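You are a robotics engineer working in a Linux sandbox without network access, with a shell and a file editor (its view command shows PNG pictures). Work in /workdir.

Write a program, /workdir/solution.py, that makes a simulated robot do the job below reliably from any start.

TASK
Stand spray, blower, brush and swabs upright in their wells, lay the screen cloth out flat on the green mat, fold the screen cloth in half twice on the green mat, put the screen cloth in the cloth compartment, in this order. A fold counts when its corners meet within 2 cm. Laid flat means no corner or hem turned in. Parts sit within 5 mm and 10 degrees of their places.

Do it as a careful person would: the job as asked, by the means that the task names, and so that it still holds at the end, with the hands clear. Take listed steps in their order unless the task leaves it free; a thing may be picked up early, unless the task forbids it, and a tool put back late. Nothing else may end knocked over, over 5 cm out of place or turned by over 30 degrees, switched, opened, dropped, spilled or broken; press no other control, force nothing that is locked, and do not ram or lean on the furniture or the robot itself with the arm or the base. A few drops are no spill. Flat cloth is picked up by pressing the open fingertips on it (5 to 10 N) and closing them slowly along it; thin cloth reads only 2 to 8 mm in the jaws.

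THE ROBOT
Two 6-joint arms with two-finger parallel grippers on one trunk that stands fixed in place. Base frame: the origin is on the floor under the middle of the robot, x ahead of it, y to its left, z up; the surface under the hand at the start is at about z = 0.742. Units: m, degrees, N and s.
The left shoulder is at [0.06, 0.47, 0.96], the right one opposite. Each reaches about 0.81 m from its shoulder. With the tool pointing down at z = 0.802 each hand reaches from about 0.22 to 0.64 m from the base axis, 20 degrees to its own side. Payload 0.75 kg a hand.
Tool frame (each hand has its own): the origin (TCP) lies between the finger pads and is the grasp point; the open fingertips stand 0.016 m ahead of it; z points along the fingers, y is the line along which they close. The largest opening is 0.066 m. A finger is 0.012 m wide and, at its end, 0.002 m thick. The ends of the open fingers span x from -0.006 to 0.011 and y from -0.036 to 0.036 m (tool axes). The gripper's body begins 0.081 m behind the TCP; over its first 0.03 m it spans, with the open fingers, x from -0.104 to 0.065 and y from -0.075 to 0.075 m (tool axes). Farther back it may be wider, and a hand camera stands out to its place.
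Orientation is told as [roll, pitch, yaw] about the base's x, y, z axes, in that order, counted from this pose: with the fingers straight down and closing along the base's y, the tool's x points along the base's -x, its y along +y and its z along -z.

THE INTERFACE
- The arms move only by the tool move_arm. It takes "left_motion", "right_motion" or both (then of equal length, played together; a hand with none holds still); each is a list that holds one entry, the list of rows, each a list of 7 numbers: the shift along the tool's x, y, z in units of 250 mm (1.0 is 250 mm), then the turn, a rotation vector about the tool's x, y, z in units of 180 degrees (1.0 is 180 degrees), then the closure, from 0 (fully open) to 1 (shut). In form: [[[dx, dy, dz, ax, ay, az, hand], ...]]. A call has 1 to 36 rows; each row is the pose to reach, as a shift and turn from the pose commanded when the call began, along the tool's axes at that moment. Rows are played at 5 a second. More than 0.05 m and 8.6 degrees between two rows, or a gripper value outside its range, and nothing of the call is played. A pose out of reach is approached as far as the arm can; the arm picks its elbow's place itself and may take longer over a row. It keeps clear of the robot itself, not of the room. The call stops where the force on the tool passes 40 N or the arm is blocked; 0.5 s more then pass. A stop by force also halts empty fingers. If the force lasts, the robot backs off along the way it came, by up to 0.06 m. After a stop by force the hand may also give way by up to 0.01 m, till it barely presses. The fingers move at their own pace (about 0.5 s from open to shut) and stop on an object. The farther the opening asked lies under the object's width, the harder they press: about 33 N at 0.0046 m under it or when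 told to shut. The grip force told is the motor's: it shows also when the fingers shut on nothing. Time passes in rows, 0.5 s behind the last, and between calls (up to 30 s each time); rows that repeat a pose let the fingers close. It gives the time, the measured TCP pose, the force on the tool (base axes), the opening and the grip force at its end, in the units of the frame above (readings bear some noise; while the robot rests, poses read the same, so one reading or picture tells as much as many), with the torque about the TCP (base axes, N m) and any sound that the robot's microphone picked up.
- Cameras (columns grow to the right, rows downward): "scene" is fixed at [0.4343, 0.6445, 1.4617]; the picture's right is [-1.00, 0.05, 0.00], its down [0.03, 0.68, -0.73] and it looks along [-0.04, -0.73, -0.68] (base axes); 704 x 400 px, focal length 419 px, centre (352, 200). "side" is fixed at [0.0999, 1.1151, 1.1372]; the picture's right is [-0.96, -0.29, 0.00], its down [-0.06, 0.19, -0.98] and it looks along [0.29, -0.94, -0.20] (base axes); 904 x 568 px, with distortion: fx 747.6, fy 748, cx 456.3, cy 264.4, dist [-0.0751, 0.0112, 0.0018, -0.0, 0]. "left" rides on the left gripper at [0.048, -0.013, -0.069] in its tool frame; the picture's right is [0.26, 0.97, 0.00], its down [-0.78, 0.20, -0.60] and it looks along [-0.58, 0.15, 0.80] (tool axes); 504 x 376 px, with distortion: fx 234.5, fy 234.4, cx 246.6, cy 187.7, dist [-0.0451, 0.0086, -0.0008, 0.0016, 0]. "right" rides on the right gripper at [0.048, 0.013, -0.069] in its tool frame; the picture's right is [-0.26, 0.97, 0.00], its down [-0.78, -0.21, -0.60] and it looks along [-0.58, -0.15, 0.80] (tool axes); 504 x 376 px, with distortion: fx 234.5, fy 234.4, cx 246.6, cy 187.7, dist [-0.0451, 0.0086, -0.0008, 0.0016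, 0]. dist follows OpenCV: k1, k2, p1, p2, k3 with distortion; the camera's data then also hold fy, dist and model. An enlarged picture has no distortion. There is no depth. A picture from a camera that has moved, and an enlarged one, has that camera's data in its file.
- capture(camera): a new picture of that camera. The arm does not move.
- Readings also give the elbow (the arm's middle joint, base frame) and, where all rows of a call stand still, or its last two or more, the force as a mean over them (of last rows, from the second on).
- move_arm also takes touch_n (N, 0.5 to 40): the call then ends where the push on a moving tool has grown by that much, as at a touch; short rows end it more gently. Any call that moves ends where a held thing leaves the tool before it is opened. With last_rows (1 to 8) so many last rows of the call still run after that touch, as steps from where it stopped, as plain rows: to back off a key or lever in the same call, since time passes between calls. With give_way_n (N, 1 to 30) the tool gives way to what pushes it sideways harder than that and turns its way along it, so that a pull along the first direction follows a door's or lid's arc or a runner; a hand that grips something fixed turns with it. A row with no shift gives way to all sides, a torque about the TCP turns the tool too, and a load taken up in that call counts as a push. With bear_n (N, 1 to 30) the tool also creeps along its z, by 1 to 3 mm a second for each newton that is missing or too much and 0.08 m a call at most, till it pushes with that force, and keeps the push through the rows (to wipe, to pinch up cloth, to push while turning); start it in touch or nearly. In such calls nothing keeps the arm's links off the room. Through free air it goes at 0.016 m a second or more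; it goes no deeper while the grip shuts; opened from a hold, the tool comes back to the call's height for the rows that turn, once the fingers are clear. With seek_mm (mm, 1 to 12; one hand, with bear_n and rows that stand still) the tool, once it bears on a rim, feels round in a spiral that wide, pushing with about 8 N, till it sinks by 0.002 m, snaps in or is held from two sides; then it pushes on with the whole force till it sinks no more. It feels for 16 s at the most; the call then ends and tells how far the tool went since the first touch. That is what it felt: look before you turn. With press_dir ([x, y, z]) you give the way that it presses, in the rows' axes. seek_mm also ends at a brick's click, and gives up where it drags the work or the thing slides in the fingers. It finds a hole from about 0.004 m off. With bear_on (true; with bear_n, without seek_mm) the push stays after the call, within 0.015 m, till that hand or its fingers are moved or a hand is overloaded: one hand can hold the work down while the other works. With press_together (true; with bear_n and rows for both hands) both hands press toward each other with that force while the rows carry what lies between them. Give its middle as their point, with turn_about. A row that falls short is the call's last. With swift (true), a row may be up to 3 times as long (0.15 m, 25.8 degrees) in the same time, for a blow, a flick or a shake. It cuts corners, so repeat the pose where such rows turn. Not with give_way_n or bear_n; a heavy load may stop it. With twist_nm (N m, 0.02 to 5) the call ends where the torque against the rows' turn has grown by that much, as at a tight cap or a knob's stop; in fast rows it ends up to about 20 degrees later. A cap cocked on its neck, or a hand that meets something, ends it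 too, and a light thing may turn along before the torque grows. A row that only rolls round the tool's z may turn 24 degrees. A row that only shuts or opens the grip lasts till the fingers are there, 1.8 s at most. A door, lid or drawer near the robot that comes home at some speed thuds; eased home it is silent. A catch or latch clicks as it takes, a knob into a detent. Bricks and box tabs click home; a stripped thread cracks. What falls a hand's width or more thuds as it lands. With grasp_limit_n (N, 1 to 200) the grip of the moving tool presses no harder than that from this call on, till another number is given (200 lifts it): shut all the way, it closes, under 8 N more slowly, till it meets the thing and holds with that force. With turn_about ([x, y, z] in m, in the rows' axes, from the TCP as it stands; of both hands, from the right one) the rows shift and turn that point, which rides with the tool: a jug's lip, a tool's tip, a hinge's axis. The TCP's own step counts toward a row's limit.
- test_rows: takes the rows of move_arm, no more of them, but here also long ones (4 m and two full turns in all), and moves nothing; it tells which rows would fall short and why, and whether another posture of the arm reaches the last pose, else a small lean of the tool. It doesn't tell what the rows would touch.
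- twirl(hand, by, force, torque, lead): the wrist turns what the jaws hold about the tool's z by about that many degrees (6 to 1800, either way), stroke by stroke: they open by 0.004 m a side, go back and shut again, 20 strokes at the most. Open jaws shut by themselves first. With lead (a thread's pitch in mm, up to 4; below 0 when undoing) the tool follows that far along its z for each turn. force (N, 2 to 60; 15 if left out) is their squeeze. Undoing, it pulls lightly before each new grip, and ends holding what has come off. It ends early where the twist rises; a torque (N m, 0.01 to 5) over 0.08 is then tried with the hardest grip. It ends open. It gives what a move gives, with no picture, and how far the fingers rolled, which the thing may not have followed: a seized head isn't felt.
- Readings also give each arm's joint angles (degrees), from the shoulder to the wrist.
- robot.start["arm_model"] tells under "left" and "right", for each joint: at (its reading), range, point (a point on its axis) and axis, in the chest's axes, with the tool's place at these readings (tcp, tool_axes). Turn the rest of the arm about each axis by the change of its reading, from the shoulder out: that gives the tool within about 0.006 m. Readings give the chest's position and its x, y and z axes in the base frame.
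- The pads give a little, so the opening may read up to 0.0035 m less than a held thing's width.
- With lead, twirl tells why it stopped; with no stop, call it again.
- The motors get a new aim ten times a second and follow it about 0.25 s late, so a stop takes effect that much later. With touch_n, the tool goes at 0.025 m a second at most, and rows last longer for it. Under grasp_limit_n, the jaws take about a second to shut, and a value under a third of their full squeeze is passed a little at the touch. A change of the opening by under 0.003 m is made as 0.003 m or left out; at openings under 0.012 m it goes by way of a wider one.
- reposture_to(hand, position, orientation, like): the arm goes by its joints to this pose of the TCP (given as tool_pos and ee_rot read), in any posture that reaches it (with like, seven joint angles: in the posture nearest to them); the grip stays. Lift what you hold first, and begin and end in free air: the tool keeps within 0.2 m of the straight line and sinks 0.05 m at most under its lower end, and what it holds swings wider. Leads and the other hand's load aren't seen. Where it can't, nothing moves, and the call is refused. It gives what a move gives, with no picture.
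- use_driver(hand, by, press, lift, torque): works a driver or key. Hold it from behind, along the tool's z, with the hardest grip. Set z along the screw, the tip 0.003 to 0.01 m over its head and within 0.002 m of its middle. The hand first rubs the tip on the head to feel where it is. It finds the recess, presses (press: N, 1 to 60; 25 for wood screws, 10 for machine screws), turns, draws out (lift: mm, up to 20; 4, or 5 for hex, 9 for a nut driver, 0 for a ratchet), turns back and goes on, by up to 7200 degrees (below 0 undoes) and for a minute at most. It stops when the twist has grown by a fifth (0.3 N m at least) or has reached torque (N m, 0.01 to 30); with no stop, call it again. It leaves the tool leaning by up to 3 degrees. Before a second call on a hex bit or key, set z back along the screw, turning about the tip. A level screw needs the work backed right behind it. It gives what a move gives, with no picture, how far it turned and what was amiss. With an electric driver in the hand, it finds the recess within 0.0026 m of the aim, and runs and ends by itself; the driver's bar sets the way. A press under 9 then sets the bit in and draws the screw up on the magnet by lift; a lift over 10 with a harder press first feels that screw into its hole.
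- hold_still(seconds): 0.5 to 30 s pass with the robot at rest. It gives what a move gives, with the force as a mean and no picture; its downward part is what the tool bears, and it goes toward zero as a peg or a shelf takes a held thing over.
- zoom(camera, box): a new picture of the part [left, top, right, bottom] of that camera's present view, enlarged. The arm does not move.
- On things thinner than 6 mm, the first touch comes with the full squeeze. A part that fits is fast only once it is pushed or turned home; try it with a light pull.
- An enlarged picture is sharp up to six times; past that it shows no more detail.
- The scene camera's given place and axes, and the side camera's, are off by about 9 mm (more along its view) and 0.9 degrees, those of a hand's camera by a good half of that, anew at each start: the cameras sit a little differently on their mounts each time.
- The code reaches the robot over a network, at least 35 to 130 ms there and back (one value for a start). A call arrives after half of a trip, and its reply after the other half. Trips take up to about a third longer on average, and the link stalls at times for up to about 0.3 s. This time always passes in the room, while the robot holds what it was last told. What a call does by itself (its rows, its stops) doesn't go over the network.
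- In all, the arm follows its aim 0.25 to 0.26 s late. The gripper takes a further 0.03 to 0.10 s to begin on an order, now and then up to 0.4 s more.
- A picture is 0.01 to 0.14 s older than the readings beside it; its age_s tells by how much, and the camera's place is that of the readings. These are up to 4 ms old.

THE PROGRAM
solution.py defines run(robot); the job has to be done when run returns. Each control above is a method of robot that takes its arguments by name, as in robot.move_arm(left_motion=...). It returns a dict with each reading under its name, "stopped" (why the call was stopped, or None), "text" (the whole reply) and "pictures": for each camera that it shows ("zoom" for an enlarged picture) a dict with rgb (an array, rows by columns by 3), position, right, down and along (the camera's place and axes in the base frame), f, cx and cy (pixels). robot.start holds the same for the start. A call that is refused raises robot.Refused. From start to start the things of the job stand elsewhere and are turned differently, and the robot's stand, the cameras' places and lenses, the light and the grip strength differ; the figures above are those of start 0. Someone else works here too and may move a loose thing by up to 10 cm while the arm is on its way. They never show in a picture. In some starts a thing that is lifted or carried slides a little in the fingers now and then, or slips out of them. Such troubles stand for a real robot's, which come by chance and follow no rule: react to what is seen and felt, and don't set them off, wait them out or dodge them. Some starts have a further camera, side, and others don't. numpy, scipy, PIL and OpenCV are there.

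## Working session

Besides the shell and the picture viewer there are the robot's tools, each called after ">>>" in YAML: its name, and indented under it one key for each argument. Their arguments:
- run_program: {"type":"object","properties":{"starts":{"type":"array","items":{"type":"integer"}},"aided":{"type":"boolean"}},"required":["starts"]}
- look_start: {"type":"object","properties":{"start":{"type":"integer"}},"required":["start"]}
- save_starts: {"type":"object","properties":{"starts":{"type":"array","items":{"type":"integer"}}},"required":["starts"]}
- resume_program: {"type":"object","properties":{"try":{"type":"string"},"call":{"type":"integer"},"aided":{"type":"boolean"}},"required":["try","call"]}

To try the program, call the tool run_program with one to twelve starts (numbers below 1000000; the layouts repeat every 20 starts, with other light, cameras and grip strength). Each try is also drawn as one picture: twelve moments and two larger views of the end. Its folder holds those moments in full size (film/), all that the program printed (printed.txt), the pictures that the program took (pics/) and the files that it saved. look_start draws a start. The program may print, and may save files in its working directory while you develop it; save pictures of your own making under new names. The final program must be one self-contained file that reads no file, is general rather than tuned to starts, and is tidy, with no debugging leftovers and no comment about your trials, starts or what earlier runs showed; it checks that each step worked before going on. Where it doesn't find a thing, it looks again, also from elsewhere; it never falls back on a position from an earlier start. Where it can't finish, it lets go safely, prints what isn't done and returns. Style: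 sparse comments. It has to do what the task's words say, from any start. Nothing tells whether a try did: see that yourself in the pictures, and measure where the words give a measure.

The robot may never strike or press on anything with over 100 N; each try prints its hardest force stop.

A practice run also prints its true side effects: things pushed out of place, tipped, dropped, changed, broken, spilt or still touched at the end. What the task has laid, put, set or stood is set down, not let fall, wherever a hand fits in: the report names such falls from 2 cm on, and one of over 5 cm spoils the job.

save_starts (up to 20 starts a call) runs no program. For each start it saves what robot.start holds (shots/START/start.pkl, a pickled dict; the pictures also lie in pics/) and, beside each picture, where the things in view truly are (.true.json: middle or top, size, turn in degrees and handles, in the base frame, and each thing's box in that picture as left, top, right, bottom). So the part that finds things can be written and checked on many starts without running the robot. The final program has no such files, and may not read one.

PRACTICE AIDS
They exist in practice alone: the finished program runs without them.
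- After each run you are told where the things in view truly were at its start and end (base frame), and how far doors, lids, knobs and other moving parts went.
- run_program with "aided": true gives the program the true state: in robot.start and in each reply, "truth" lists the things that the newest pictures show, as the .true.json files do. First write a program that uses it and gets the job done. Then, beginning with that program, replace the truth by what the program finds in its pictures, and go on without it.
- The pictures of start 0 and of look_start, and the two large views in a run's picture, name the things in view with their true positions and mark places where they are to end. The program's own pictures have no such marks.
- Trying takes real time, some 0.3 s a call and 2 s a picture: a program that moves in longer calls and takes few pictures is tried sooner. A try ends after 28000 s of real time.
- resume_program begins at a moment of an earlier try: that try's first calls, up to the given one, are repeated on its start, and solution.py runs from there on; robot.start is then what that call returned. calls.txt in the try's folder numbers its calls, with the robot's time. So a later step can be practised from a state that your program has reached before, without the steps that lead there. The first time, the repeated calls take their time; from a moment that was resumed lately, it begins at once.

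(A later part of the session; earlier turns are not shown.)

```bash
cd /workdir; cat src/g_fingers.py src/h_spread.py
```

```text
# ---------------------------------------------------------------- taking and putting down cloth

PINCH = 0.046
PINCH_DEPTH = 0.027
PINCH_FORCE = 7
EMPTY = 0.0006
SIGN = {"left": 1, "right": -1}

Grip = namedtuple("Grip", "cost pose way")


def other_than(side):
    return HANDS[side == "left"]


class Fingers:
    """The two hands as they take, carry and put down cloth."""

    def __init__(self, rig, obstacles):
        self.rig, self.arms, self.obstacles = rig, rig.arms, obstacles
        self.misses = 0

    def holding(self):
        return [side for side in HANDS if self.arms[side].closure > 0.9]

    def tip(self, side):
        return tip_of(self.arms[side].pose)

    def pose(self, side, point, yaw):
        """The pose with the fingertips at this point."""
        pose = self.arms[side].reach(point, yaw, ahead=TIP)
        if pose is None:
            raise Lost
        return pose

    def grips(self, side, hems, keys=(), swings=(0, 20, -20, 40, -40), opening=PINCH, depth=PINCH_DEPTH):
        """Grips on these hems from which the keys, as (point, turn), can be reached; the best first."""
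        arm, grips = self.arms[side], []
        for (cost, point, way), swing, turn in itertools.product(hems, swings, (90, -90)):
            closing = bearing(way) + swing
            middle = point + way * depth - towards(closing) * opening / 2
            pose = arm.level(at(middle, CLOTH_Z), closing + turn)
            if pose is None or middle[0] < 0.262 or room([pose, raised(pose, 0.05)], opening, self.obstacles) < 0.006:
                continue
            route = [pose, arm.reach(pose[0] + 0.12 * UP, closing + turn)]
            route += [arm.reach(key, closing + turn + more, ahead=TIP) for key, more in keys]
            if all(route):
                rolls = np.array([wrap(arm.yaw(step) - arm.outward(step[0])) for step in route])
                if abs(np.diff(rolls)).max() < 170:
                    grips.append(Grip(cost + abs(swing) / 20 + lean_of(pose) / 20 + abs(rolls).max() / 120, pose, towards(closing)))
        return sorted(grips, key=lambda grip: grip.cost)

    def touch(self, sheet, poses, opening=PINCH, height=0.002, reach=0.01):
        """Checks from close by where the cloth is, and presses the open fingertips on it."""
        rig = self.rig
        if rig.move(speed=0.22, closures=dict.fromkeys(poses, 1 - opening / JAW),
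                    **{side: self.arms[side].above(pose, 0.12) for side, pose in poses.items()}):
            raise Lost
        if sheet:
            poses = {side: (pose[0] + at(sheet.shift_in(rig.look(side), tip_of(pose)[:2], reach), 0), pose[1])
                     for side, pose in poses.items()}
        stopped = rig.move(speed=0.14, **{side: raised(pose, height + 0.02) for side, pose in poses.items()})
        rig.settle(*poses, within=0.0015)
        if stopped or any(norm(self.arms[side].pose[0] - self.arms[side].goal[0]) > 0.008 for side in poses):
            raise Lost
        rig.move(speed=0.06, relax=False, **{side: raised(pose, height) for side, pose in poses.items()})
        for side in poses:
            rig.press(side, PINCH_FORCE, bear_on=True)

    def missed(self, sides):
        """Takes the push off these shut hands, and tells which of them are empty."""
        goals = {side: self.arms[side].goal for side in sides}
        for height in (0.004, 0.018):
            self.rig.move(speed=0.06, **{side: raised(goal, height) for side, goal in goals.items()})
        log("pinched", [(side, self.arms[side].gap) for side in sides])
        return [side for side in sides if self.arms[side].gap < EMPTY]

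    def pinch(self, sheet, grips, opening=PINCH, height=0.002, tries=3):
        """Pinches the cloth up. A hand that misses tries again farther in."""
        self.misses += 1
        for attempt in range(tries):
            self.touch(sheet, {side: (grip.pose[0] + at(grip.way, 0) * 0.004 * attempt, grip.pose[1])
                               for side, grip in grips.items()}, opening, height, 0.03 if attempt else 0.01)
            for side in grips:
                for rows in (6, 2, 2):
                    if not self.rig.press(side, PINCH_FORCE, 0.0, rows=rows):
                        break
            grips = {side: grips[side] for side in self.missed(grips)}
            if not grips:
                self.misses = 0
                return
        raise Lost

    def scoop(self, sheet, point, way, keys, opening=PINCH):
        """Takes all layers at an edge with the right hand: one finger stays on them, the other sweeps in."""
        arm = self.arms["right"]
        grip = next(iter(self.grips("right", [(0, point, way)], keys, (0,), opening, opening - 0.006)), None)
        if grip is None:
            raise Lost
        axes = rotation(np.radians(-3) * at(left_of(way), 0)) @ grip.pose[1]
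        self.touch(sheet, {"right": (tip_of(grip.pose) - TIP * axes[:, 2], axes)}, opening)
        position, axes = arm.aim
        plan = [(arm.inverse(position + at(way, 0) * opening / 2 * part, axes, arm.wanted), arm.closure + (1 - arm.closure) * part)
                for part in np.arange(1, 9) / 8]
        if self.rig.send({"right": plan}, bear_n=PINCH_FORCE, press_dir=(-UP @ axes).tolist()):
            self.rig.press("right", PINCH_FORCE, 0.0, rows=2)
        arm.aim = (at(arm.aim[0], arm.forward(arm.joints)[0][2]), arm.aim[1])
        arm.goal, arm.wanted, arm.aim_known = arm.pose, arm.joints, False
        if self.missed(["right"]):
            raise Lost
        return arm.yaw(grip.pose)

    def carry(self, speed, **routes):
        stopped = self.rig.move(speed=speed, **routes)
        if stopped or any(self.arms[side].gap < EMPTY for side in routes):
            raise Lost

    def release(self, *sides, opening=0.03):
        if sides:
            self.rig.jaws(dict.fromkeys(sides, opening), rows=3)
            self.rig.lift(*sides)

    def brush_off(self, ways, opening=0.03):
        """Lets go of hems that were carried over, and leaves along these ways so that they are pushed open."""
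        self.rig.jaws(dict.fromkeys(ways, opening), rows=3)
        ends = {}
        for side, way in ways.items():
            arm = self.arms[side]
            poses = (arm.reach(tip_of(arm.goal) + at(way * far, 0.003), arm.yaw(arm.goal), ahead=TIP) for far in (0.042, 0.03, 0.02))
            ends[side] = next(filter(None, poses), arm.goal)
        self.rig.move(speed=0.07, relax=False, **ends)
        self.rig.lift(*ways)

    def put_down(self):
        """Lays down whatever still hangs from a hand, and lifts both hands clear."""
        self.release(*[side for side in self.holding() if self.arms[side].gap < EMPTY])
        sides = self.holding()
        high = [side for side in sides if self.tip(side)[2] > MAT_Z + 0.04]
        if len(sides) == 1 and high:
            self.rig.park(other_than(sides[0]))
        routes = {side: self.arms[side].reach(np.array([0.5, SIGN[side] * 0.08 - 0.03, MAT_Z + 0.015]),
                                              self.arms[side].yaw(self.arms[side].goal), ahead=TIP) for side in high}
        if routes and all(routes.values()):
            self.rig.move(**routes)
        self.release(*sides)
        self.rig.lift(*HANDS)
# ---------------------------------------------------------------- spreading the cloth

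# The fingertips' x from the mat's middle and their height as the cloth hangs and as it is laid.
LAY = [(-0.1, 0.315), (-0.22, 0.295), (-0.165, 0.263), (0.072, 0.048), (0.108, 0.01)]


class Spreader:
    """Works the cloth out of its heap until it lies flat on the mat."""

    def __init__(self, fingers, mat):
        self.fingers, self.rig, self.mat = fingers, fingers.rig, mat
        self.around, self.trail = mat.point([-0.1, 0.22]), None

    def look(self):
        sheet = see_cloth(self.rig, self.around, [side for side in HANDS if side not in self.fingers.holding()])
        self.around = sheet.centre
        note("look", self.rig, sheet)
        return sheet

    def draw_out(self, sheet, corner):
        """Hangs the cloth up by a corner, or else by its middle, and draws it out. Gives the hand that holds it."""
        if corner:
            hems, inward, swings = corner.hems(), corner.inward, (0, 20, -20)
        else:
            depth = cv2.distanceTransform(sheet.mask.astype(np.uint8), cv2.DIST_L2, 3)
            middle = sheet.grid.xy[np.unravel_index(depth.argmax(), depth.shape)]
            hems, inward, swings = [(0, middle, way) for way in towards(np.arange(0, 180, 30)).T], None, (0,)
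        spot, choices = hems[0][1], []
        for side, sign in SIGN.items():
            turn = 0 if inward is None else wrap(-90 * sign - bearing(inward))
            top, end = np.array([0.35, -0.1 * sign]), np.array([0.35, 0.27 * sign])
            keys = [(at(spot, 0.9), 0), (at((spot + top) / 2, 1.1), turn / 2), (at(top, 1.15), turn),
                    (at(end - [0, 0.03 * sign], 0.775), turn), (at(end, 0.758), turn)]
            choices += [(side, grip, keys) for grip in self.fingers.grips(side, hems, keys, swings)]
        if not choices:
            return None
        side, grip, keys = min(choices, key=lambda choice: choice[1].cost)
        self.rig.park(other_than(side))
        self.fingers.pinch(sheet if corner else None, {side: grip}, height=0.002 if corner else 0.012)
        self.around, self.trail = keys[-1][0][:2] - [0, 0.22 * SIGN[side]], None
        yaw = self.rig.arms[side].yaw(grip.pose)
        self.fingers.carry(0.19, **{side: [self.fingers.pose(side, key, yaw + turn) for key, turn in keys]})
        self.trail = np.array([0, -SIGN[side]])
        return side

    def lay_points(self, side, span, steps):
        """Fingertip places, from steps of (x from the mat's middle, height), with the hands this far apart."""
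        return [at(self.mat.point([x, 0.02 + SIGN[side] * span / 2]), MAT_Z + height) for x, height in steps]

    def lay_poses(self, side, yaw, span, steps):
        """The poses for these steps, with the yaw nearest to this one that the hand can have in them all."""
        for change in sorted(range(-180, 180, 15), key=abs):
            poses = [self.rig.arms[side].reach(point, yaw + change, ahead=TIP) for point in self.lay_points(side, span, steps)]
            if all(poses):
                return poses
        raise Lost

    def swing(self, poses, turn, steps):
        """The routes that lift both hands from these poses, take them round by the turn and on through the steps."""
        half, routes = (tip_of(poses["left"]) - tip_of(poses["right"])) / 2, {}
        for side, arm in self.rig.arms.items():
            lifted = arm.above(poses[side], 0.06)
            rest = self.lay_poses(side, arm.yaw(lifted) + turn, 2 * norm(half), steps)
            position, axes = arm.line(lifted, rest[0], 2)[0]
            bulge = SIGN[side] * (1 - np.cos(np.radians(turn / 2))) * yawed(turn / 2) @ half
            routes[side] = [lifted, arm.reach(position + bulge, arm.yaw((position, axes))) or (position, axes)] + rest
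        return routes

    def pair_up(self, options, turn, steps):
        """The best grips with which the arms stay apart, or None. A hand without options keeps its hold."""
        arms = self.rig.arms
        for pair in sorted(itertools.product(*options.values()), key=lambda pair: sum(grip.cost for grip in pair))[:10]:
            grips = dict(zip(options, pair))
            poses = {side: grips[side].pose if side in grips else arm.goal for side, arm in arms.items()}
            with contextlib.suppress(Lost):
                routes = {side: [arms[side].above(poses[side], 0.12 * (side in grips)), poses[side]] + route
                          for side, route in self.swing(poses, turn, steps).items()}
                if self.rig.gaps(self.rig.paths(routes, 0.4)).min() > 0.006:
                    return grips
        return None

    def plan_lay(self, hems, held=None):
        """The cost, the grips and the turn that bring two places on the cloth side by side; or None."""
        line = hems["left"][0][1] - hems["right"][0][1]
        turn, options = wrap(self.mat.yaw + 90 - bearing(line)), {}
        for side in HANDS:
            if side != held:
                keys = [(point, turn) for point in self.lay_points(side, norm(line), LAY)]
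                options[side] = line[1] > -0.05 and self.fingers.grips(side, hems[side], keys)
                if not options[side]:
                    return None
        grips = self.pair_up(options, turn, LAY)
        return grips and (abs(turn) / 60 + sum(grip.cost for grip in grips.values()), grips, turn)

    def hang_and_lay(self, turn, steps):
        """Hangs what both hands hold up between them at the first step, pulls it taut and carries it through the others."""
        fingers, arms = self.fingers, self.rig.arms
        self.around, self.trail = self.mat.point([-0.03, 0.03]), None
        span = norm(fingers.tip("left") - fingers.tip("right"))
        routes = self.swing({side: arm.goal for side, arm in arms.items()}, turn, steps)
        fingers.carry(0.17, **{side: route[:3] for side, route in routes.items()})
        for _ in range(2):
            self.rig.press("right", 2, rows=15, way=-at(self.mat.axes[1], 0))
            span, before = norm(fingers.tip("left") - fingers.tip("right")) - 0.002, span
            if span < before + 0.035:
                break
        log("span", span, [arm.gap for arm in arms.values()])
        note("hung", self.rig)
        routes = {side: self.lay_poses(side, arms[side].yaw(route[-1]), span, steps[1:]) for side, route in routes.items()}
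        fingers.carry(0.17, **{side: route[:1] for side, route in routes.items()})
        fingers.carry(0.14, **{side: route[1:] for side, route in routes.items()})
        self.trail = unit(self.mat.axes[0] * (steps[1][0] - steps[-1][0]))

    def lag(self, sheet, point):
        """How far a point lies from the end that hung lowest. That end is a true corner, and not a fold."""
        return np.inf if self.trail is None else (sheet.outline @ self.trail).max() - point @ self.trail

    def lay_by_best(self, sheet, pairs, held=None, finish=True):
        """Lays the cloth by the best of these pairs of holds, given as (cost, left one, right one)."""
        def plans():
            for cost, left, right in sorted(pairs, key=lambda pair: pair[0])[:60]:
                line = left.point - right.point
                plan = self.plan_lay({"left": left.hems(-line), "right": right.hems(line)}, held)
                if plan:
                    log("  plan", round(cost + plan[0], 2), round(cost, 2), [(type(h).__name__, h.point, round(float(h.flaw), 2)) for h in (left, right)], "turn", round(plan[2]))
                    yield cost + plan[0], *plan[1:]

        plan = min(itertools.islice(plans(), 6), key=lambda plan: plan[0], default=None)
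        if plan is None:
            return False
        _, grips, turn = plan
        self.fingers.pinch(sheet, grips)
        self.hang_and_lay(turn, LAY)
        if finish:
            arms = self.rig.arms
            ways = {side: towards(bearing(grip.way) + arms[side].yaw(arms[side].goal) - arms[side].yaw(grip.pose))
                    for side, grip in grips.items()}
            ways = {side: way for side, way in ways.items() if way[0] > 0.7}
            if ways:
                self.fingers.release(*[side for side in HANDS if side not in ways])
                self.fingers.brush_off(ways)
        return True

    def lay_by_hem(self, sheet, held=None):
        """Lays the cloth by two holds that look like the ends of one hem, if there are such."""
        holds, spread, pairs = sheet.holds(), sheet.area / CLOTH ** 2, []
        holds += [v for v in sheet.vertices if v.flaw >= CLEAN and self.lag(sheet, v.tip) < 0.02 and 50 < v.angle < 130]
        ends = {side: [Hold(self.fingers.tip(side)[:2])] if side == held else holds for side in HANDS}
        for left, right in itertools.product(*ends.values()):
            span = norm(left.point - right.point)
            if not (0.19 if held else 0.21) < span < CLOTH + 0.012:
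                continue
            trailing = any(self.lag(sheet, hold.point) < 0.05 and (held or isinstance(hold, Vertex)) for hold in (left, right))
            if spread > 0.76 or trailing and (held or spread > 0.53):
                sag = sheet.gap_to(np.linspace(left.point, right.point, 12)[2:-2]).max()
                if sag < 0.03:
                    pairs.append((2 * (left.flaw + right.flaw) + sag / 0.012 + abs(CLOTH - 0.012 - span) / 0.04 - trailing, left, right))
        return self.lay_by_best(sheet, pairs, held)

    def widen(self, held):
        """With a corner in hand, lays the cloth by a hem near the opposite corner, then by the next corner."""
        sheet, anchor = self.look(), Hold(self.fingers.tip(held)[:2])
        reach = norm(sheet.outline - anchor.point)
        log("widen", held, reach.max())
        if reach.max() < 1.12 * CLOTH:
            return
        pairs = []
        for hold in sheet.holds(0.02):
            aside = norm(hold.point - sheet.outline[reach.argmax()])
            if abs(aside - 0.085) < 0.035:
                cost = abs(aside - 0.08) / 0.02 + 2 * hold.flaw - norm(hold.point - anchor.point) / 0.03
                pairs.append((cost, *(anchor, hold)[::SIGN[held]]))
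        if self.lay_by_best(sheet, pairs, held, finish=False):
            self.fingers.release(other_than(held))
            self.lay_by_hem(self.look(), held)

    def step(self, sheet):
        """One move that brings the cloth nearer to lying flat. After misses it tries other holds."""
        misses = self.fingers.misses
        if misses < 2 and self.lay_by_hem(sheet):
            return
        if self.trail is None:
            corners = [(v.flaw - 4 * norm(v.point - sheet.centre), v) for v in sheet.vertices if v.flaw < CLEAN]
        else:
            corners = [(v.flaw + self.lag(sheet, v.tip) / 0.025, v) for v in sheet.vertices if self.lag(sheet, v.tip) < 0.06]
        corners = [v for _, v in sorted(corners, key=lambda corner: corner[0])][max(0, misses - 1):]
        log("draw", self.trail, misses, [(v.point, round(v.flaw, 2)) for v in corners])
        held = next(filter(None, (self.draw_out(sheet, corner) for corner in corners + [None])), None)
        if held:
            self.widen(held)
```

```bash
cd /workdir; cat src/i_folds.py src/z_run.py; cat src/e_sheet.py
```

```text
# ---------------------------------------------------------------- folding and stowing the cloth

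HALF = CLOTH / 2
TENT = 0.04
ROUNDS = 30
# How far the sides of a flat cloth may be off in length and in straightness. Creases add to it with each laying.
FLAT = (0.012, 0.0105)
CLOTH_STEPS = ["lay the cloth out flat", "fold it once", "fold it a second time", "put it in its compartment"]
SCOOP = 0.041
STOW_SCOOP = 0.046
SHORT = 0.008
# The fingertips' x from the mat's middle and their height in the first fold.
SPINE_LAY = [(0.0, 0.157), (0.07, 0.147), (0.02, 0.122), (-0.087, 0.04), (-0.127, 0.012)]


def arc(start, end):
    return [at(start + (end - start) * (1 - np.cos(angle)) / 2, MAT_Z + 0.018 + 0.062 * np.sin(angle))
            for angle in np.radians([25, 50, 75, 100, 125, 150, 180])]


class Folder(Spreader):
    """Spreads the cloth, folds it from far to near and from right to left, and slides it into the case."""

    def __init__(self, fingers, mat, packer):
        super().__init__(fingers, mat)
        self.packer, self.done, self.tolerance = packer, 0, np.array(FLAT)

    def lies_as(self, sheet, depth, width, within):
        """Whether the cloth lies on the mat, square to it, as a rectangle of this size."""
        log("misfit", depth, width, np.round(sheet.misfit(depth, width), 4), round(sheet.box.yaw, 1))
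        return ((np.array(sheet.misfit(depth, width)) < within).all() and abs(sheet.box.yaw) < 15
                and (abs(self.mat.local(sheet.box.corners())) < self.mat.size / 2).all())

    def fold_first(self, sheet):
        """Pinches the cloth up at the middles of its sides, so that it hangs doubled, and lays it down so."""
        options, turn = {}, self.mat.yaw - sheet.box.yaw
        for side, (near, far) in zip(HANDS[::-1], sheet.corners().swapaxes(0, 1)):
            middle = (near + far) / 2 - SIGN[side] * 0.014 * sheet.box.axes[1]
            options[side] = self.fingers.grips(side, [(0, middle, unit(far - near))], (), (0,), TENT, TENT / 2)
        grips = self.pair_up(options, turn, SPINE_LAY)
        if grips is None:
            return self.step(sheet)
        self.fingers.pinch(sheet, grips, TENT, tries=1)
        self.done = 2
        self.hang_and_lay(turn, SPINE_LAY)

    def fold_second(self, strip):
        """Scoops up the right end and carries it over onto the left one, where it unrolls ahead of the fingers."""
        fingers, (start, end) = self.fingers, strip.corners().mean(0)
        way = unit(end - start)
        self.rig.park("left")
        yaw = fingers.scoop(strip, start + HALO * way, way, [(point, 0) for point in arc(start, end)], SCOOP)
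        self.done, tip = 3, fingers.tip("right")[:2]
        log("second", start, tip, end, self.rig.arms["right"].gap)
        stop = tip + way * ((start + end - 2 * tip) @ way - SHORT)
        note("scooped", self.rig, pts=around(at(tip, 0.76), 0.09))
        fingers.carry(0.1, right=[fingers.pose("right", point, yaw) for point in arc(tip, stop)])
        note("over", self.rig, pts=around(at(stop, 0.76), 0.1))
        self.around, self.trail = end - HALF / 2 * way, unit([1, 1])
        fingers.brush_off({"right": way})

    def stow(self, packet):
        """Scoops the packet up by its fold and draws it low over the case's wall. Gives whether it lies inside."""
        fingers, packer = self.fingers, self.packer
        packer.find_case()
        fingers.obstacles = packer.obstacles(None)
        case, (start, end) = packer.case, packet.corners().mean(0)
        way = unit(end - start)
        turn = case.yaw + 90 - bearing(way)

        def keys(depth):
            last = depth - norm(end - start) / 2
            steps = (0.255, 0.82), (0.125, 0.83), (0.015, 0.83), (last, 0.8), (last, 0.77)
            return [(at(start + depth * way, 0.78), 0)] + [(at(case.point([COMPARTMENT[0], y]), z), turn) for y, z in steps]

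        yaw = fingers.scoop(packet, start + HALO * way, way, keys(0.04), STOW_SCOOP)
        depth = (fingers.tip("right")[:2] - start) @ way
        log("stow", start, depth, self.rig.arms["right"].gap)
        note("scooped", self.rig, pts=around(fingers.tip("right"), 0.1))
        self.around, self.trail = case.point(COMPARTMENT), None
        fingers.carry(0.09, right=[fingers.pose("right", point, yaw + more) for point, more in keys(depth)])
        note("inside", self.rig, pts=around(at(self.around, 0.76), 0.1))
        fingers.release("right", opening=0.04)
        view = packer.find_case()
        packet = sheet_in([view, self.rig.look("scene")], FLOOR_Z + 0.007)
        packer.confirm(view)
        if packet is None:
            return False
        packet.views = [view, view]
        note("stowed", self.rig, packet)
        log("off", packer.case.local(packet.box.centre) - COMPARTMENT, packet.box.yaw - packer.case.yaw, packet.misfit(HALF, HALF))
        return (abs(packer.case.local(packet.outline) - COMPARTMENT).max() < COMPARTMENT_SIZE / 2
                and abs(packet.box.size - HALF).max() < 0.025)

    def work(self):
        for _ in range(ROUNDS):
            sheet = self.look()
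            try:
                if self.done == 3 and self.lies_as(sheet, HALF, HALF, 0.03):
                    if self.stow(sheet):
                        return
                elif self.done == 2 and self.lies_as(sheet, HALF, CLOTH, 0.025):
                    self.fold_second(sheet)
                elif self.lies_as(sheet, CLOTH, CLOTH, self.tolerance):
                    self.done = 1
                    self.fold_first(sheet)
                else:
                    self.done = 0
                    if max(sheet.misfit(CLOTH, CLOTH)) < 0.03:
                        self.tolerance = np.minimum(self.tolerance + 0.002, 1.5 * np.array(FLAT))
                    self.step(sheet)
            except Lost:
                log("LOST", [line.strip() for line in traceback.format_exc().split("\n") if "File" in line][-3:])
            self.fingers.put_down()
        raise GiveUp("the cloth could not be folded")
# ---------------------------------------------------------------- the job

def withdraw(rig):
    rig.lift(*HANDS, height=TRAVEL_Z)
    rig.park()


def run(robot):
    rig, items, packer, folder = Rig(robot), kit(), None, None
    try:
        mat = calibrate(rig)
        packer = Packer(rig, mat, items)
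        packer.find_case()
        for item in items:
            packer.pack(item)
        packer.heap = packer.heap[:0]
        withdraw(rig)
        folder = Folder(Fingers(rig, packer.obstacles(None)), mat, packer)
        folder.work()
        print("The kit is packed.")
    except Exception as trouble:
        log(traceback.format_exc())
        undone = [f"stand the {item.name} in its well" for item in items if not item.packed]
        undone += CLOTH_STEPS[folder.done if folder else 0:]
        print(f"Stopped: {str(trouble) or type(trouble).__name__}. Not done: {', '.join(undone)}.")
        if packer and packer.held:
            packer.set_down(packer.loose()[0])
        elif folder:
            folder.fingers.put_down()
    withdraw(rig)
# ---------------------------------------------------------------- seeing the cloth

CLOTH = 0.294
CLOTH_Z = MAT_Z + 0.001
# How far outside the hem its outline is seen.
HALO = 0.0025
CLEAN = 1.0
# A pinch leaves a crease, which turns a corner up unless it is this far from it.
INSET = 0.036


def yellowness(view):
    """Above 0.5 on the cloth, in its shadows and its sheen too."""
    _, red, blue = view.colours(0.6)
    hue, logs = (red > -0.05) & (red < 0.6), view.logs(0.6)
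    chroma, sure = np.exp(logs[0]) - np.exp(logs[2]), hue & (red - blue > 1.0)
    level = np.median(chroma[sure]) if sure.sum() > 50 else np.inf
    return hue * np.maximum((red - blue) / 2.0, 1.2 * chroma / level).clip(0, 1)


class Hold:
    """A place on the cloth's outline, with the way into the cloth."""

    def __init__(self, point, inward=None, flaw=0.0):
        self.point, self.inward, self.flaw = point, inward, flaw

    def hems(self, toward=None):
        return [(0.0, self.point, self.inward)]


class Vertex:
    """A convex bend of the cloth's outline, with the two edges that leave it."""

    def __init__(self, outline, index):
        self.tip = outline[index]
        self.edges, anchors, runs = [], [], []
        for way in (-1, 1):
            points = outline[(index + way * np.arange(4, len(outline) // 2)) % len(outline)]
            middle = points[:16].mean(0)
            along = np.linalg.svd(points[:16] - middle)[2][0]
            along *= np.sign(along @ (middle - self.tip))
            reach = (points - self.tip) @ along
            astray = abs((points - middle) @ left_of(along)) > 0.004 + 0.1 * reach
            self.edges.append(along)
            anchors.append(middle)
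            runs.append(reach[np.argmax(np.r_[astray[1:], True])])
        self.inward = unit(sum(self.edges))
        self.angle = np.degrees(np.arccos(np.clip(self.edges[0] @ self.edges[1], -1, 1)))
        normals = left_of(np.array(self.edges))
        self.normals = normals * np.sign(normals @ self.inward)[:, None]
        self.point = self.tip
        if 50 < self.angle < 130:
            self.point = np.linalg.solve(self.normals, (self.normals * anchors).sum(1))
        self.blunt = norm(self.point - self.tip)
        self.flaw = abs(self.angle - 90) / 25 + self.blunt / 0.025 + max(0.0, 1 - min(runs) / 0.09)

    def hems(self, toward=None):
        """Places beside it to pinch, as (cost, point on the hem, way into the cloth)."""
        return [(0.0 if toward is None else 3 * (1 - edge @ unit(toward)), self.point + edge * INSET, normal)
                for edge, normal in zip(self.edges, self.normals)]


class Sheet:
    """The cloth's outline on the table."""

    def __init__(self, grid, mask, z):
        cells = max(cv2.findContours(mask.astype(np.uint8), cv2.RETR_EXTERNAL, cv2.CHAIN_APPROX_NONE)[0], key=len)
        rough = gaussian_filter(grid.points(cells[:, 0]), (1.2, 0), mode="wrap")
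        rough = np.vstack([rough, rough[:1]])
        length = np.r_[0, np.cumsum(norm(np.diff(rough, axis=0)))]
        outline = np.stack([np.interp(np.arange(0, length[-1], 0.002), length, c) for c in rough.T], -1)
        area = (left_of(outline) * np.roll(outline, -1, 0)).sum() / 2
        self.grid, self.mask, self.z = grid, mask, z
        self.outline, self.area = outline[::1 if area > 0 else -1], abs(area)
        self.centre = grid.xy[mask].mean(0)
        self.box = Rectangle.around(self.outline)
        before = self.outline - np.roll(self.outline, 10, 0)
        after = np.roll(before, -10, 0)
        bend = np.degrees(np.arctan2((left_of(before) * after).sum(1), (before * after).sum(1)))
        self.bend, self.normals = bend, left_of(unit(np.roll(self.outline, -4, 0) - np.roll(self.outline, 4, 0)))
        peaks = (bend > 28) & (bend == np.max([np.roll(bend, k) for k in range(-10, 11)], 0))
        self.vertices = [Vertex(self.outline, k) for k in np.flatnonzero(peaks)]

    def nearest(self, point):
        return min(self.vertices, key=lambda v: norm(v.point - point))

    def holds(self, clear=0.035):
        """The clean corners, and places on smooth stretches of the outline."""
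        tips = np.array([v.tip for v in self.vertices] + [[9, 9]])
        smooth = ((abs(self.bend) < 20) & self.covers(self.outline + 0.032 * self.normals)
                  & (norm(self.outline[:, None] - tips).min(1) > clear))
        return [v for v in self.vertices if v.flaw < CLEAN] + [
            Hold(self.outline[k], self.normals[k], CLEAN + abs(self.bend[k]) / 40) for k in np.flatnonzero(smooth)[::5]]

    def covers(self, points):
        return sample(np.float32(self.mask), self.grid.cells(points), 0) > 0.5

    def shift_in(self, view, spot, reach):
        """How far the outline near a spot lies from where it was, by a closer view."""
        near = (norm(self.outline - spot) < 0.07) & view.shows(np.c_[self.outline, np.full(len(self.outline), self.z)])
        tries = np.mgrid[-reach:reach + 1e-4:0.001, -reach:reach + 1e-4:0.001].reshape(2, -1).T
        yellow = cv2.GaussianBlur(np.float32(yellowness(view) > 0.5), (0, 0), 1.5)
        inner, outer = (self.outline[near] + tries[:, None] + step * self.normals[near] for step in (0.0025, -0.0025))
        inner, outer = (sample(yellow, view.project(np.dstack([xy, np.full(xy.shape[:2], self.z)])), 0) for xy in (inner, outer))
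        rating = (inner - outer).sum(1) / (near.sum() + 3) - 0.12 * norm(tries) / reach
        log("shift", tries[rating.argmax()], round(rating.max(), 2), near.sum())
        if rating.max() < 0.22:
            raise Lost
        return tries[rating.argmax()]

    def gap_to(self, points):
        return norm(np.asarray(points)[..., None, :] - self.outline).min(-1)

    def corners(self):
        """Where straight lines through its sides meet, as [near, far][right, left]; or None."""
        local, half, lines = self.box.local(self.outline), self.box.size / 2, []
        for axis, sign in itertools.product((0, 1), (-1, 1)):
            side = local[(sign * local[:, axis] > half[axis] - 0.03) & (abs(local[:, 1 - axis]) < half[1 - axis] - 0.032)]
            if len(side) < 20:
                return None
            slope, offset = np.polyfit(side[:, 1 - axis], side[:, axis], 1)
            lines.append(np.r_[np.roll([1, -slope], axis), offset])
        return self.box.point([[np.linalg.solve([a[:2], b[:2]], [a[2], b[2]]) for b in lines[2:]] for a in lines[:2]])

    def misfit(self, depth, width):
        """How far it is from a full rectangle of this size along x and y: by its sides' lengths, and by their bends."""
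        corners = self.corners()
        if corners is None:
            return np.inf, np.inf
        ring = corners.reshape(4, 2)[[0, 2, 3, 1]]
        lengths = norm(np.roll(ring, -1, 0) - ring) - 2 * HALO - (depth, width, depth, width)
        rim = np.linspace(ring, np.roll(ring, -1, 0), 100).reshape(-1, 2)
        gaps = norm(rim[:, None] - self.outline)
        return abs(lengths).max(), max(gaps.min(0).max(), gaps.min(1).max())


def sheet_in(views, z):
    """The cloth where all hand cameras that see a place show it, or None. The scene camera fills in the rest."""
    grid = Raster((0.12, -0.75), (0.85, 0.55), 0.0015)
    points = np.dstack([grid.xy, np.full(grid.shape, z)])[::3, ::3]
    yellow = np.array([grid.warp(view, yellowness(view), z) > 0.5 for view in views])
    shown = np.array([cv2.resize(view.shows(points).astype(np.uint8), grid.shape[::-1]) > 0 for view in views[:-1]])
    mask = np.where(shown.any(0), (yellow[:-1] | ~shown).all(0), yellow.any(0))
    parts = blobs(morph(mask, cv2.MORPH_CLOSE, 5), 1000)
    return Sheet(grid, parts[0], z) if parts else None


def see_cloth(rig, around, sides=HANDS, distance=0.48, z=CLOTH_Z):
    """Looks at the cloth with these hands, and again from elsewhere if it is not where it was thought."""
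    for elsewhere in ((0.38, 0.15), (0.45, -0.15), (0.42, -0.4), (0.55, 0.2), (0.42, 0.0)):
        rig.lift(*sides, height=0.9)
        rig.move(speed=0.22, closures=dict.fromkeys(sides, 0.0),
                 **{side: rig.vantage(side, at(around, z), distance) for side in sides})
        region = at(around, z) + 0.25 * np.array(list(itertools.product((-1, 1), (-1, 1), (0,))))
        views = [rig.look(side) for side in sides] + [rig.look_at("scene", region, 1.0)]
        sheet = sheet_in(views, z)
        if sheet and norm(sheet.centre - around) < 0.13:
            sheet.views = views
            return sheet
        around = sheet.centre if sheet else np.array(elsewhere)
    raise GiveUp("the cloth was not found")
```

```bash
cd /workdir; cat dev/sm.py; cat dev/devtools.py; cat dev/x31.py; cat dev/xlib.py 2>/dev/null; cat dev/build.py
```

```text
"""one compact line per start: the cloth states in order"""
import sys,re
for d in sys.argv[1:]:
    t=open(d+'/log.txt').read(); t=t[t.find('CHECKPOINT items') if 'CHECKPOINT items' in t else 0:]; out=[]
    for l in t.split('\n'):
        l=re.sub(r'np.float64\(([^)]*)\)',r'\1',l)
        m=re.match(r'n(\d+)_(look|stowed) c (\d+) t [\d.]+ w \d+ +(\[\[.*?\]\]|None) ([\d.]+|None) (.*?) ?\[[-\d.]+, [-\d.]+\] ?\(',l)
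        if m:
            q=m[6].replace(', ',',')
            q=re.sub(r'FLAT sides (\S+) z (\S+) top \d+',r'F\1z\2',q); q=re.sub(r'STRIP \S+=(\d+) \S+=(\d+)',r'STRIP \1,\2',q); q=re.sub(r' top \d+','',q).replace('PACKET max ','PK')
            out.append(('\n   ' if q else '')+('n%s c%s '%(m[1],m[3]) if q else '')+m[5].lstrip('0')+(' '+q if q else ''))
        elif l.startswith('pinched'): out.append('p'+'/'.join(str(round(float(x)*1000)) for x in re.findall(r'0\.\d+',l)) if not re.search(r'0\.00[3-9]|0\.01',l) else 'p'+'/'.join('%.1f'%(float(x)*1000) for x in re.findall(r'0\.\d+',l)))
        elif l.startswith('draw'): out.append('D')
        elif l.startswith('widen'): out.append('W%d'%(float(l.split()[2])*1000))
        elif l.startswith('misfit 0.294 0.294') and 'inf' not in l:
            v=[float(x) for x in re.findall(r'[\d.]+',l[l.index('['):l.index(']')])]
            if max(v)<.025: out.append('m%d,%d'%(v[0]*1000,v[1]*1000))
        elif l.startswith('LOST'): out.append('LOST:'+'>'.join(re.findall(r', in (\w+)',l)[-2:]))
        elif 'TOO NEAR' in l: out.append('NEAR')
        elif 'passed its limit' in l: out.append('FORCE')
        elif 'note:' in l: out.append('!')
        elif l.startswith(('Stopped','The kit')): out.append(l[:22])
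    print(d[-7:].replace('start',''),re.sub(r'(! )+','! ',' '.join(out)))
import pickle, time, os, traceback
np.set_printoptions(linewidth=200, suppress=True, precision=3)
class Spy:
    """dev wrapper: counts calls, keeps truth"""
    def __init__(s, robot, n0=0):
        s._r = robot; s.start = robot.start; s.Refused = robot.Refused; s.n = n0; s.truth = {}; s.time = 0
        s._note(robot.start)
    def _note(s, r):
        for t in r.get('truth') or []: s.truth[t['name']] = t
        s.time = r.get('time_s', s.time)
    def __getattr__(s, name):
        if name.startswith('_'): raise AttributeError(name)
        f = getattr(s._r, name)
        def g(**k):
            s.n += 1
            r = f(**k); s._note(r)
            if r.get('stopped'): log('   [%d] %s stopped: %s' % (s.n, name, r['stopped']))
            odd = [l for l in r['text'].split('\n') if not l.startswith(('left_', 'right_', 'left joints', 'right joints', 'chest', 'time', 'taken', 'stopped')) and 'times;' not in l and 'so far' not in l and 'truth' not in l]
            if odd and name != 'test_rows': log('   [%d] %s note: %s' % (s.n, name, ' | '.join(odd)[:300]))
            return r
        return g
def checkpoint(name, rig, **things):
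    spy = rig.robot; rig.robot = None
    pickle.dump(dict(rig=rig.__dict__ | dict(arms={k: a.__dict__ for k, a in rig.arms.items()}), n=spy.n, start=spy.start,
                     things={k: (type(v).__name__, v.__dict__) for k, v in things.items()}), open(name + '.ckpt', 'wb'))
    rig.robot = spy
    log('CHECKPOINT', name, 'call', spy.n, 'time', spy.time)
def restore(path, robot):
    D = pickle.load(open(path, 'rb'))
    def make(cls, d):
        o = object.__new__(cls); o.__dict__.update(d); return o
    rig = make(Rig, D['rig']); rig.arms = {k: make(Arm, a) for k, a in rig.arms.items()}
    rig.robot = Spy(robot, D['n']); rig.robot.start = D['start']
    return rig, {k: make(globals()[c], d) for k, (c, d) in D['things'].items()}
def save(name, rgb): cv2.imwrite(name, np.ascontiguousarray(rgb[..., ::-1]))

import builtins
T0=time.time()
def log(*a):
    with open('log.txt','a') as f: builtins.print(*a,file=f)
print=log
NOTE=[0]
TN=dict(spray='spray bottle',blower='air blower',brush='dust brush',swabs='swab tube')
def note_item(tag,rig,item,place=None,view=None,rating=None,case=None,well=None):
    t=rig.robot.truth.get(TN[item.name],{}); foot,axis=place or (item.foot,item.axis)
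    if view is not None:
        im=cv2.resize(np.ascontiguousarray(view.rgb),None,fx=2,fy=2,interpolation=cv2.INTER_CUBIC)
        pts=foot+item.edges(foot,axis,view)[0]@upright_to(axis).T
        if case is not None:
            loc,_=case.rims([item],False); pts=np.r_[pts,np.c_[case.point(loc[:,:2]),np.full(len(loc),case.z)]]
        for q in view.project(pts)*2+.5: cv2.circle(im,tuple(np.int32(q.clip(-1e4,1e4)*16).tolist()),12,(255,255,0),-1,cv2.LINE_AA,4)
        save(tag+'_'+item.name+'.png',im)
    log(tag,item.name,'c',rig.robot.n,'t',rig.robot.time,'w',round(time.time()-T0),'foot',(foot*1000).round(1),'axis',axis[:2].round(3),'r',None if rating is None else np.round(rating,2),
        '' if well is None else 'off well %s'%((foot-well)*1000).round(1),'true',t.get('centre'),t.get('tilt'),'gap',[a.gap for a in rig.arms.values()])
def note(name,rig,sheet=None,pts=None,**k):
    """dev: picture and truth of this moment"""
    NOTE[0]+=1; tag='n%02d_%s'%(NOTE[0],name)
    if 'item' in k: return note_item(tag,rig,**k)
    if sheet is None:
        if pts is None: pts=np.array([[x,y,z] for x in (.25,.62) for y in (-.3,.12) for z in (.74,1.05 if name=='hung' else .8)])
        save(tag+'.png',rig.look_at('scene',pts,1.0).rgb)
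    t=rig.robot.truth.get('screen cloth',{})
    if sheet is not None:
        g=Raster((.2,-.57),(.7,.35),.001); c=sheet.centre
        g=Raster(c-[.22,.26],c+[.22,.26],.001)
        pts=np.dstack([g.xy,np.full(g.shape,CLOTH_Z)])
        im=g.warp(sheet.views[-1],sheet.views[-1].rgb,CLOTH_Z)*.6
        for v in sheet.views[-2::-1]:
            m=v.shows(pts[::4,::4]); m=cv2.resize(m.astype(np.uint8),g.shape[::-1])>0; im[m]=g.warp(v,v.rgb,CLOTH_Z)[m]
        im=np.ascontiguousarray(im.clip(0,255).astype(np.uint8)); P=lambda p:tuple(int(round(a)) for a in g.cells(p))
        cv2.polylines(im,[g.cells(sheet.outline).round().astype(np.int32)],True,(255,255,255),1)
        for v in sheet.vertices:
            cv2.circle(im,P(v.point),4,(0,255,255),1); cv2.putText(im,'%.1f'%v.flaw,P(v.point+v.inward*.03),0,.5,(0,0,255),2)
        for k,q in enumerate(t.get('own_corners',[])): cv2.circle(im,P(q),3,(255,0,0),-1)
        cv2.putText(im,tag,(3,15),0,.5,(255,255,255),1)
        save(tag+'.png',im); pickle.dump(([v.__dict__ for v in sheet.views],t),open(tag+'.pkl','wb'))
    log(tag,'c',rig.robot.n,'t',rig.robot.time,'w',round(time.time()-T0),t.get('own_corners'),t.get('lies_open'),quality(t),[a.gap for a in rig.arms.values()],
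        '' if sheet is None else ('area %.3f'%(sheet.area/CLOTH**2),sheet.box.size.round(3).tolist()))
def which_start():
    return int(os.getcwd().split('start')[-1].split('_')[0])
def adopt(robot, ckpt, n0=0):
    """resume anywhere: calibration from a checkpoint, state from robot.start"""
    rig, things = restore(ckpt, robot); rig.robot.n = n0
    rig.take(robot.start)
    for a in rig.arms.values():
        a.wanted = a.joints.copy(); a.goal = a.pose; a.aim = a.forward(a.servo_aim(a.joints, 0))[:2]; a.aim_known = False
        a.closure = 1.0 if a.gap < .012 else float(np.clip(1 - a.gap / JAW, 0, 1))
    return rig, things
def closeup(rig, name, p, side, dist=.17, r=.05):
    rig.lift(side); rig.move(speed=.22, closures={side: 0.0}, **{side: rig.vantage(side, np.array(p, float), dist)})
    save(name + '.png', rig.look_at(side, np.array(p) + r * np.array(list(itertools.product((-1, 1), (-1, 1), (0,)))), 1.0).rgb)
def true_corners(rig): return np.array(rig.robot.truth['screen cloth']['own_corners'])
def quality(t):
    if 'own_corners' not in t: return ''
    c=np.array(t['own_corners']); o=t['lies_open']; r=lambda a:np.round(np.array(a)*1000).astype(int).tolist()
    if o>.85:
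        best=None
        for m in (1,-1):
            q=np.array([[-1,-1],[1,-1],[1,1],[-1,1]])*.147*[1,m]; u,_,v=np.linalg.svd((c[:,:2]-c[:,:2].mean(0)).T@q); e=c[:,:2]-c[:,:2].mean(0)-q@(u@v).T
        return 'FLAT sides %s z %s top %s'%(r(norm(c-np.roll(c,1,0))-.294),r(c[:,2]-.742),r(t['top_z']-.742))
    if .42<o<.62:
        d=sorted((norm(c[i]-c[j]),i,j) for i in range(4) for j in range(i))[:2]
        if d[1][0]<.05: return 'STRIP '+' '.join('%s=%d'%(r((c[i]-c[j])*np.sign(c[i,2]-c[j,2]+1e-6)),l*1000) for l,i,j in d)
    if o<.36 and norm(c[:,None]-c).max()<.07: return 'PACKET max %d %s top %s'%(norm(c[:,None]-c).max()*1000,r(c-at(c.mean(0),.742)),r(t['top_z']-.742))
    return ''
def low_look(rig,name,p):
    ims=[rig.look_at('scene',np.array(p)+.04*np.array(list(itertools.product((-1,1),(-1,1),(0,)))),1.0).rgb[:,152:552]]
    if 'side' in rig.robot.start['pictures']:
        v = View(rig.robot.start['pictures']['side']); q = v.project(np.array(p)); z=rig.robot.zoom(camera='side', box=[int(a) for a in np.r_[q - [75, 47], q + [75, 47]]])['pictures']['zoom']['rgb']
        ims.append(cv2.resize(z,(636,400)))
    save(name+'.png',np.hstack(ims)); log(name,quality(rig.robot.truth['screen cloth']),(true_corners(rig)*1000).round().astype(int).tolist())
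def sweep(rig,side,corner,out,start=.034,h=.003,press=0):
    a=rig.arms[side]; pose=any_level(a,corner-out*start,bearing(out))
    rig.lift(side)
    rig.move(speed=.22,closures={side:1-.004/JAW},**{side:[a.above(pose,.1),raised(pose,.025)]}); rig.settle(side,within=.0015)
    rig.move(speed=.06,**{side:raised(pose,h)}); rig.settle(side,within=.001)
    log('sweep at',tip_of(a.pose),lean_of(pose))
    rig.jaws({side:JAW},rows=6)
    if press: rig.press(side,press)
    rig.lift(side)

def run(robot):
    rig,th=adopt(robot,'/workdir/runs/060_start37/items.ckpt',354); mat=th['mat']; P=packer_of(rig,th); D=folder_of(rig,mat,P,[.46,-.09])
    sheet=D.look(); C=sheet.corners(); c=C[1,1]; out=unit(c-sheet.box.centre); p=at(c-out*.02,.745)
    r=rig.arms['right']; a=rig.arms['left']
    hold=any_level(r,sheet.box.centre-[.02,.05],135); touch(rig,'right',hold,.03,0); rig.press('right',8,bear_on=True)
    for k,(end,force) in enumerate(((.012,10),(.004,10),(-.02,0))):
        pose=any_level(a,c-out*.045,bearing(out))
        rig.move(speed=.22,closures={'left':1.0},left=[a.above(pose,.1),raised(pose,.025)]); rig.settle('left',within=.0015)
        rig.move(speed=.06,left=raised(pose,.004)); rig.settle('left',within=.001)
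        rig.move(speed=.03,left=(raised(pose,.003)[0]+at(out*(.045-end),0),pose[1])); rig.settle('left',within=.001)
        log('at',tip_of(a.pose),c)
        if force: rig.press('left',force,rows=15)
        low_look(rig,'p%d'%k,p)
        rig.move(speed=.06,left=raised(a.goal,.03)); rig.park('left'); low_look(rig,'a%d'%k,p)
    rig.lift('right')
    sheet=D.look(); log(sheet.misfit(CLOTH,CLOTH))
def any_level(arm,xy,closing,z=CLOTH_Z):
    ps=[p for p in (arm.level(at(xy,z),closing+90),arm.level(at(xy,z),closing-90)) if p]
    return min(ps,key=lambda p:abs(wrap(arm.yaw(p)-arm.outward(p[0])))+2*lean_of(p)) if ps else None
def touch(rig,side,pose,opening,force):
    rig.lift(side)
    rig.move(speed=.22,closures={side:1-opening/JAW},**{side:[rig.arms[side].above(pose,.1),raised(pose,.03)]}); rig.settle(side,within=.002)
    rig.move(speed=.08,relax=False,**{side:raised(pose,.002)})
    if force: rig.press(side,force)
def slide(rig,side,shift,force,speed=.05):
    a=rig.arms[side]; n=int(np.ceil(norm(shift)/speed*5)); g=a.goal; R=a.aim[1]
    r=rig.follow({side:[(g[0]+at(shift,0)*k/n,g[1]) for k in range(1,n+1)]},relax=False,**(dict(bear_n=force,press_dir=(-R[2]).tolist()) if force else {}))
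    a.aim=(at(a.aim[0],a.forward(a.joints)[0][2]),a.aim[1]) if force else a.aim; a.aim_known=False
    log('slide',r,a.pose[0],a.goal[0],rig.reply[side+'_contact_force'])
def peek(rig,name,cam,p,r=.05):
    save(name+'.png',rig.look_at(cam,np.array(p)+r*np.array(list(itertools.product((-1,1),(-1,1),(0,.6)))),1.0).rgb); log(name,true_corners(rig).tolist(),[a.gap for a in rig.arms.values()],rig.robot.time)
def shut(rig,side,force=7,rows=6):
    for k in range(3):
        if not rig.press(side,force,0.0,rows=rows if k==0 else 2): break
    log('shut',side,rig.arms[side].gap)
def shake(rig,bases,vec,n=3):
    rig.follow({s:[(b[0]+np.array(vec)*k,b[1]) for k in (1,-1)*n+(0,0)] for s,b in bases.items()},swift=True)
def edge_spot(v,toward,inner,opening,s=.012):
    i=int(np.argmax(np.array(v.edges)@unit(toward))); n=v.normals[i]
    return v.point+n*(inner-opening/2)+v.edges[i]*s, bearing(n)
def pinch2(rig,poses,opening,force=7):
    rig.move(speed=0.22, closures=dict.fromkeys(poses, 1 - opening / JAW),
             **{side: [rig.arms[side].above(pose, 0.12), raised(pose, 0.03)] for side, pose in poses.items()})
    rig.settle(*poses, within=0.0015)
    rig.move(speed=0.08, relax=False, **{side: raised(pose, 0.002) for side, pose in poses.items()})
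    for side in poses: rig.press(side, force, bear_on=True)
    for side in poses: shut(rig,side,force)
def forces(rig,tag): log(tag,[(rig.reply[s+'_contact_force'],rig.arms[s].pose[0].round(3).tolist(),rig.arms[s].gap) for s in HANDS],rig.robot.time)
def variant():
    n=int(open('/workdir/tmp/variant').read()); open('/workdir/tmp/variant','w').write(str(n+1)); log('VARIANT',n); return n
def scoop(rig,side,way,shift,force,rows=8):
    a=rig.arms[side]; aim=a.aim; c0=a.closure
    plan=[(a.inverse(aim[0]+at(way,0)*shift*k/rows,aim[1],a.wanted),c0+(1-c0)*k/rows) for k in range(1,rows+1)]
    r=rig.send({side:plan},bear_n=force,press_dir=(-UP@aim[1]).tolist())
    if not r: a.aim=(at(a.aim[0],a.forward(a.joints)[0][2]),a.aim[1])
    a.goal,a.wanted,a.aim_known=a.pose,a.joints,False
    if r: rig.press(side,force,0.0,rows=2)
    log('scoop',r,a.gap,tip_of(a.pose))
def scoop_at(rig,side,edge,way,opening,out=.006,tilt=3,force=7,z=CLOTH_Z):
    a=rig.arms[side]; pose=any_level(a,edge+way*(opening/2-out),bearing(way),z); t=tip_of(pose)
    ax=rotation(-np.radians(tilt)*at(left_of(way),0))@pose[1]; pose=(t-TIP*ax[:,2],ax)
    touch(rig,side,pose,opening,force); scoop(rig,side,way,opening/2,force); return a.yaw(pose)
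def packer_of(rig,th):
    P=Packer(rig,th['mat'],kit())
    for it in P.items: it.packed=True
    P.set_case(th['case']); return P
def folder_of(rig,mat,P,around=None):
    P.heap=np.zeros((0,3)); D=Folder(Fingers(rig,P.obstacles(None)),mat,P)
    if around is not None: D.around=np.array(around)
    return D
def cornershots(rig,name):
    save(name+'.png',np.hstack([cv2.resize(rig.look_at('scene',c+.035*np.array(list(itertools.product((-1,1),(-1,1),(0,)))),1.0).rgb[:,152:552],(200,200),interpolation=cv2.INTER_AREA) for c in true_corners(rig)]))
def shot(rig, name, c, r=.11, h=.16):
    save(name + '.png', rig.look_at('scene', at(c, .742) + np.array(list(itertools.product((-r, r), (-r, r), (0, h)))), 1.0).rgb)
    if 'side' in rig.robot.start['pictures']:
        v = View(rig.robot.start['pictures']['side']); p = v.project(at(c, .742 + h / 2)); save(name + 's.png', rig.robot.zoom(camera='side', box=[int(a) for a in np.r_[p - [90, 57], p + [90, 57]]])['pictures']['zoom']['rgb'])
    log(name, (true_corners(rig) * 1000).round().astype(int).tolist(), quality(rig.robot.truth['screen cloth']), [a.gap for a in rig.arms.values()])
def P_(tip, axes): return (np.asarray(tip) - TIP * axes[:, 2], axes)
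def around(p,r): return np.asarray(p)+r*np.array(list(itertools.product((-1,1),(-1,1),(0,))))
"""build.py: final; build.py dev: the same with logging; build.py lib; build.py dev/xN.py"""
import sys,glob,re,ast
parts=sorted(glob.glob('/workdir/src/[a-y]_*.py'))
mode=sys.argv[1] if len(sys.argv)>1 else 'final'
lib='\n\n'.join(open(p).read() for p in parts)
open('/workdir/dev/lib.py','w').write(lib+'\nlog=print\ndef note(*a,**k): pass\n')
run=open('/workdir/src/z_run.py').read()
pre=open('/workdir/dev/devtools.py').read()+'\n\n'+open('/workdir/dev/xlib.py').read()+'\n\n'
if mode=='final':
    out='\n'.join(l for l in (lib+'\n\n'+run).split('\n') if not re.match(r'\s*(log\(|note\(|\w+\.views = )',l)); ast.parse(out)
elif mode=='dev':
    run=run.replace('Rig(robot)','Rig(Spy(robot))').replace('        packer = Packer(','        checkpoint("cal", rig, mat=mat)\n        packer = Packer(')
    run=run.replace('        folder = Folder(','        checkpoint("items", rig, mat=mat, case=packer.case)\n        folder = Folder(')
    out=lib+'\n\n'+pre+open('/workdir/dev/vary.py').read()+'\n\n'+run
elif mode!='lib': out=lib+'\n\n'+pre+run.split('def run(')[0]+open(mode).read()
if mode!='lib': open('/workdir/solution.py','w').write(out)
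```

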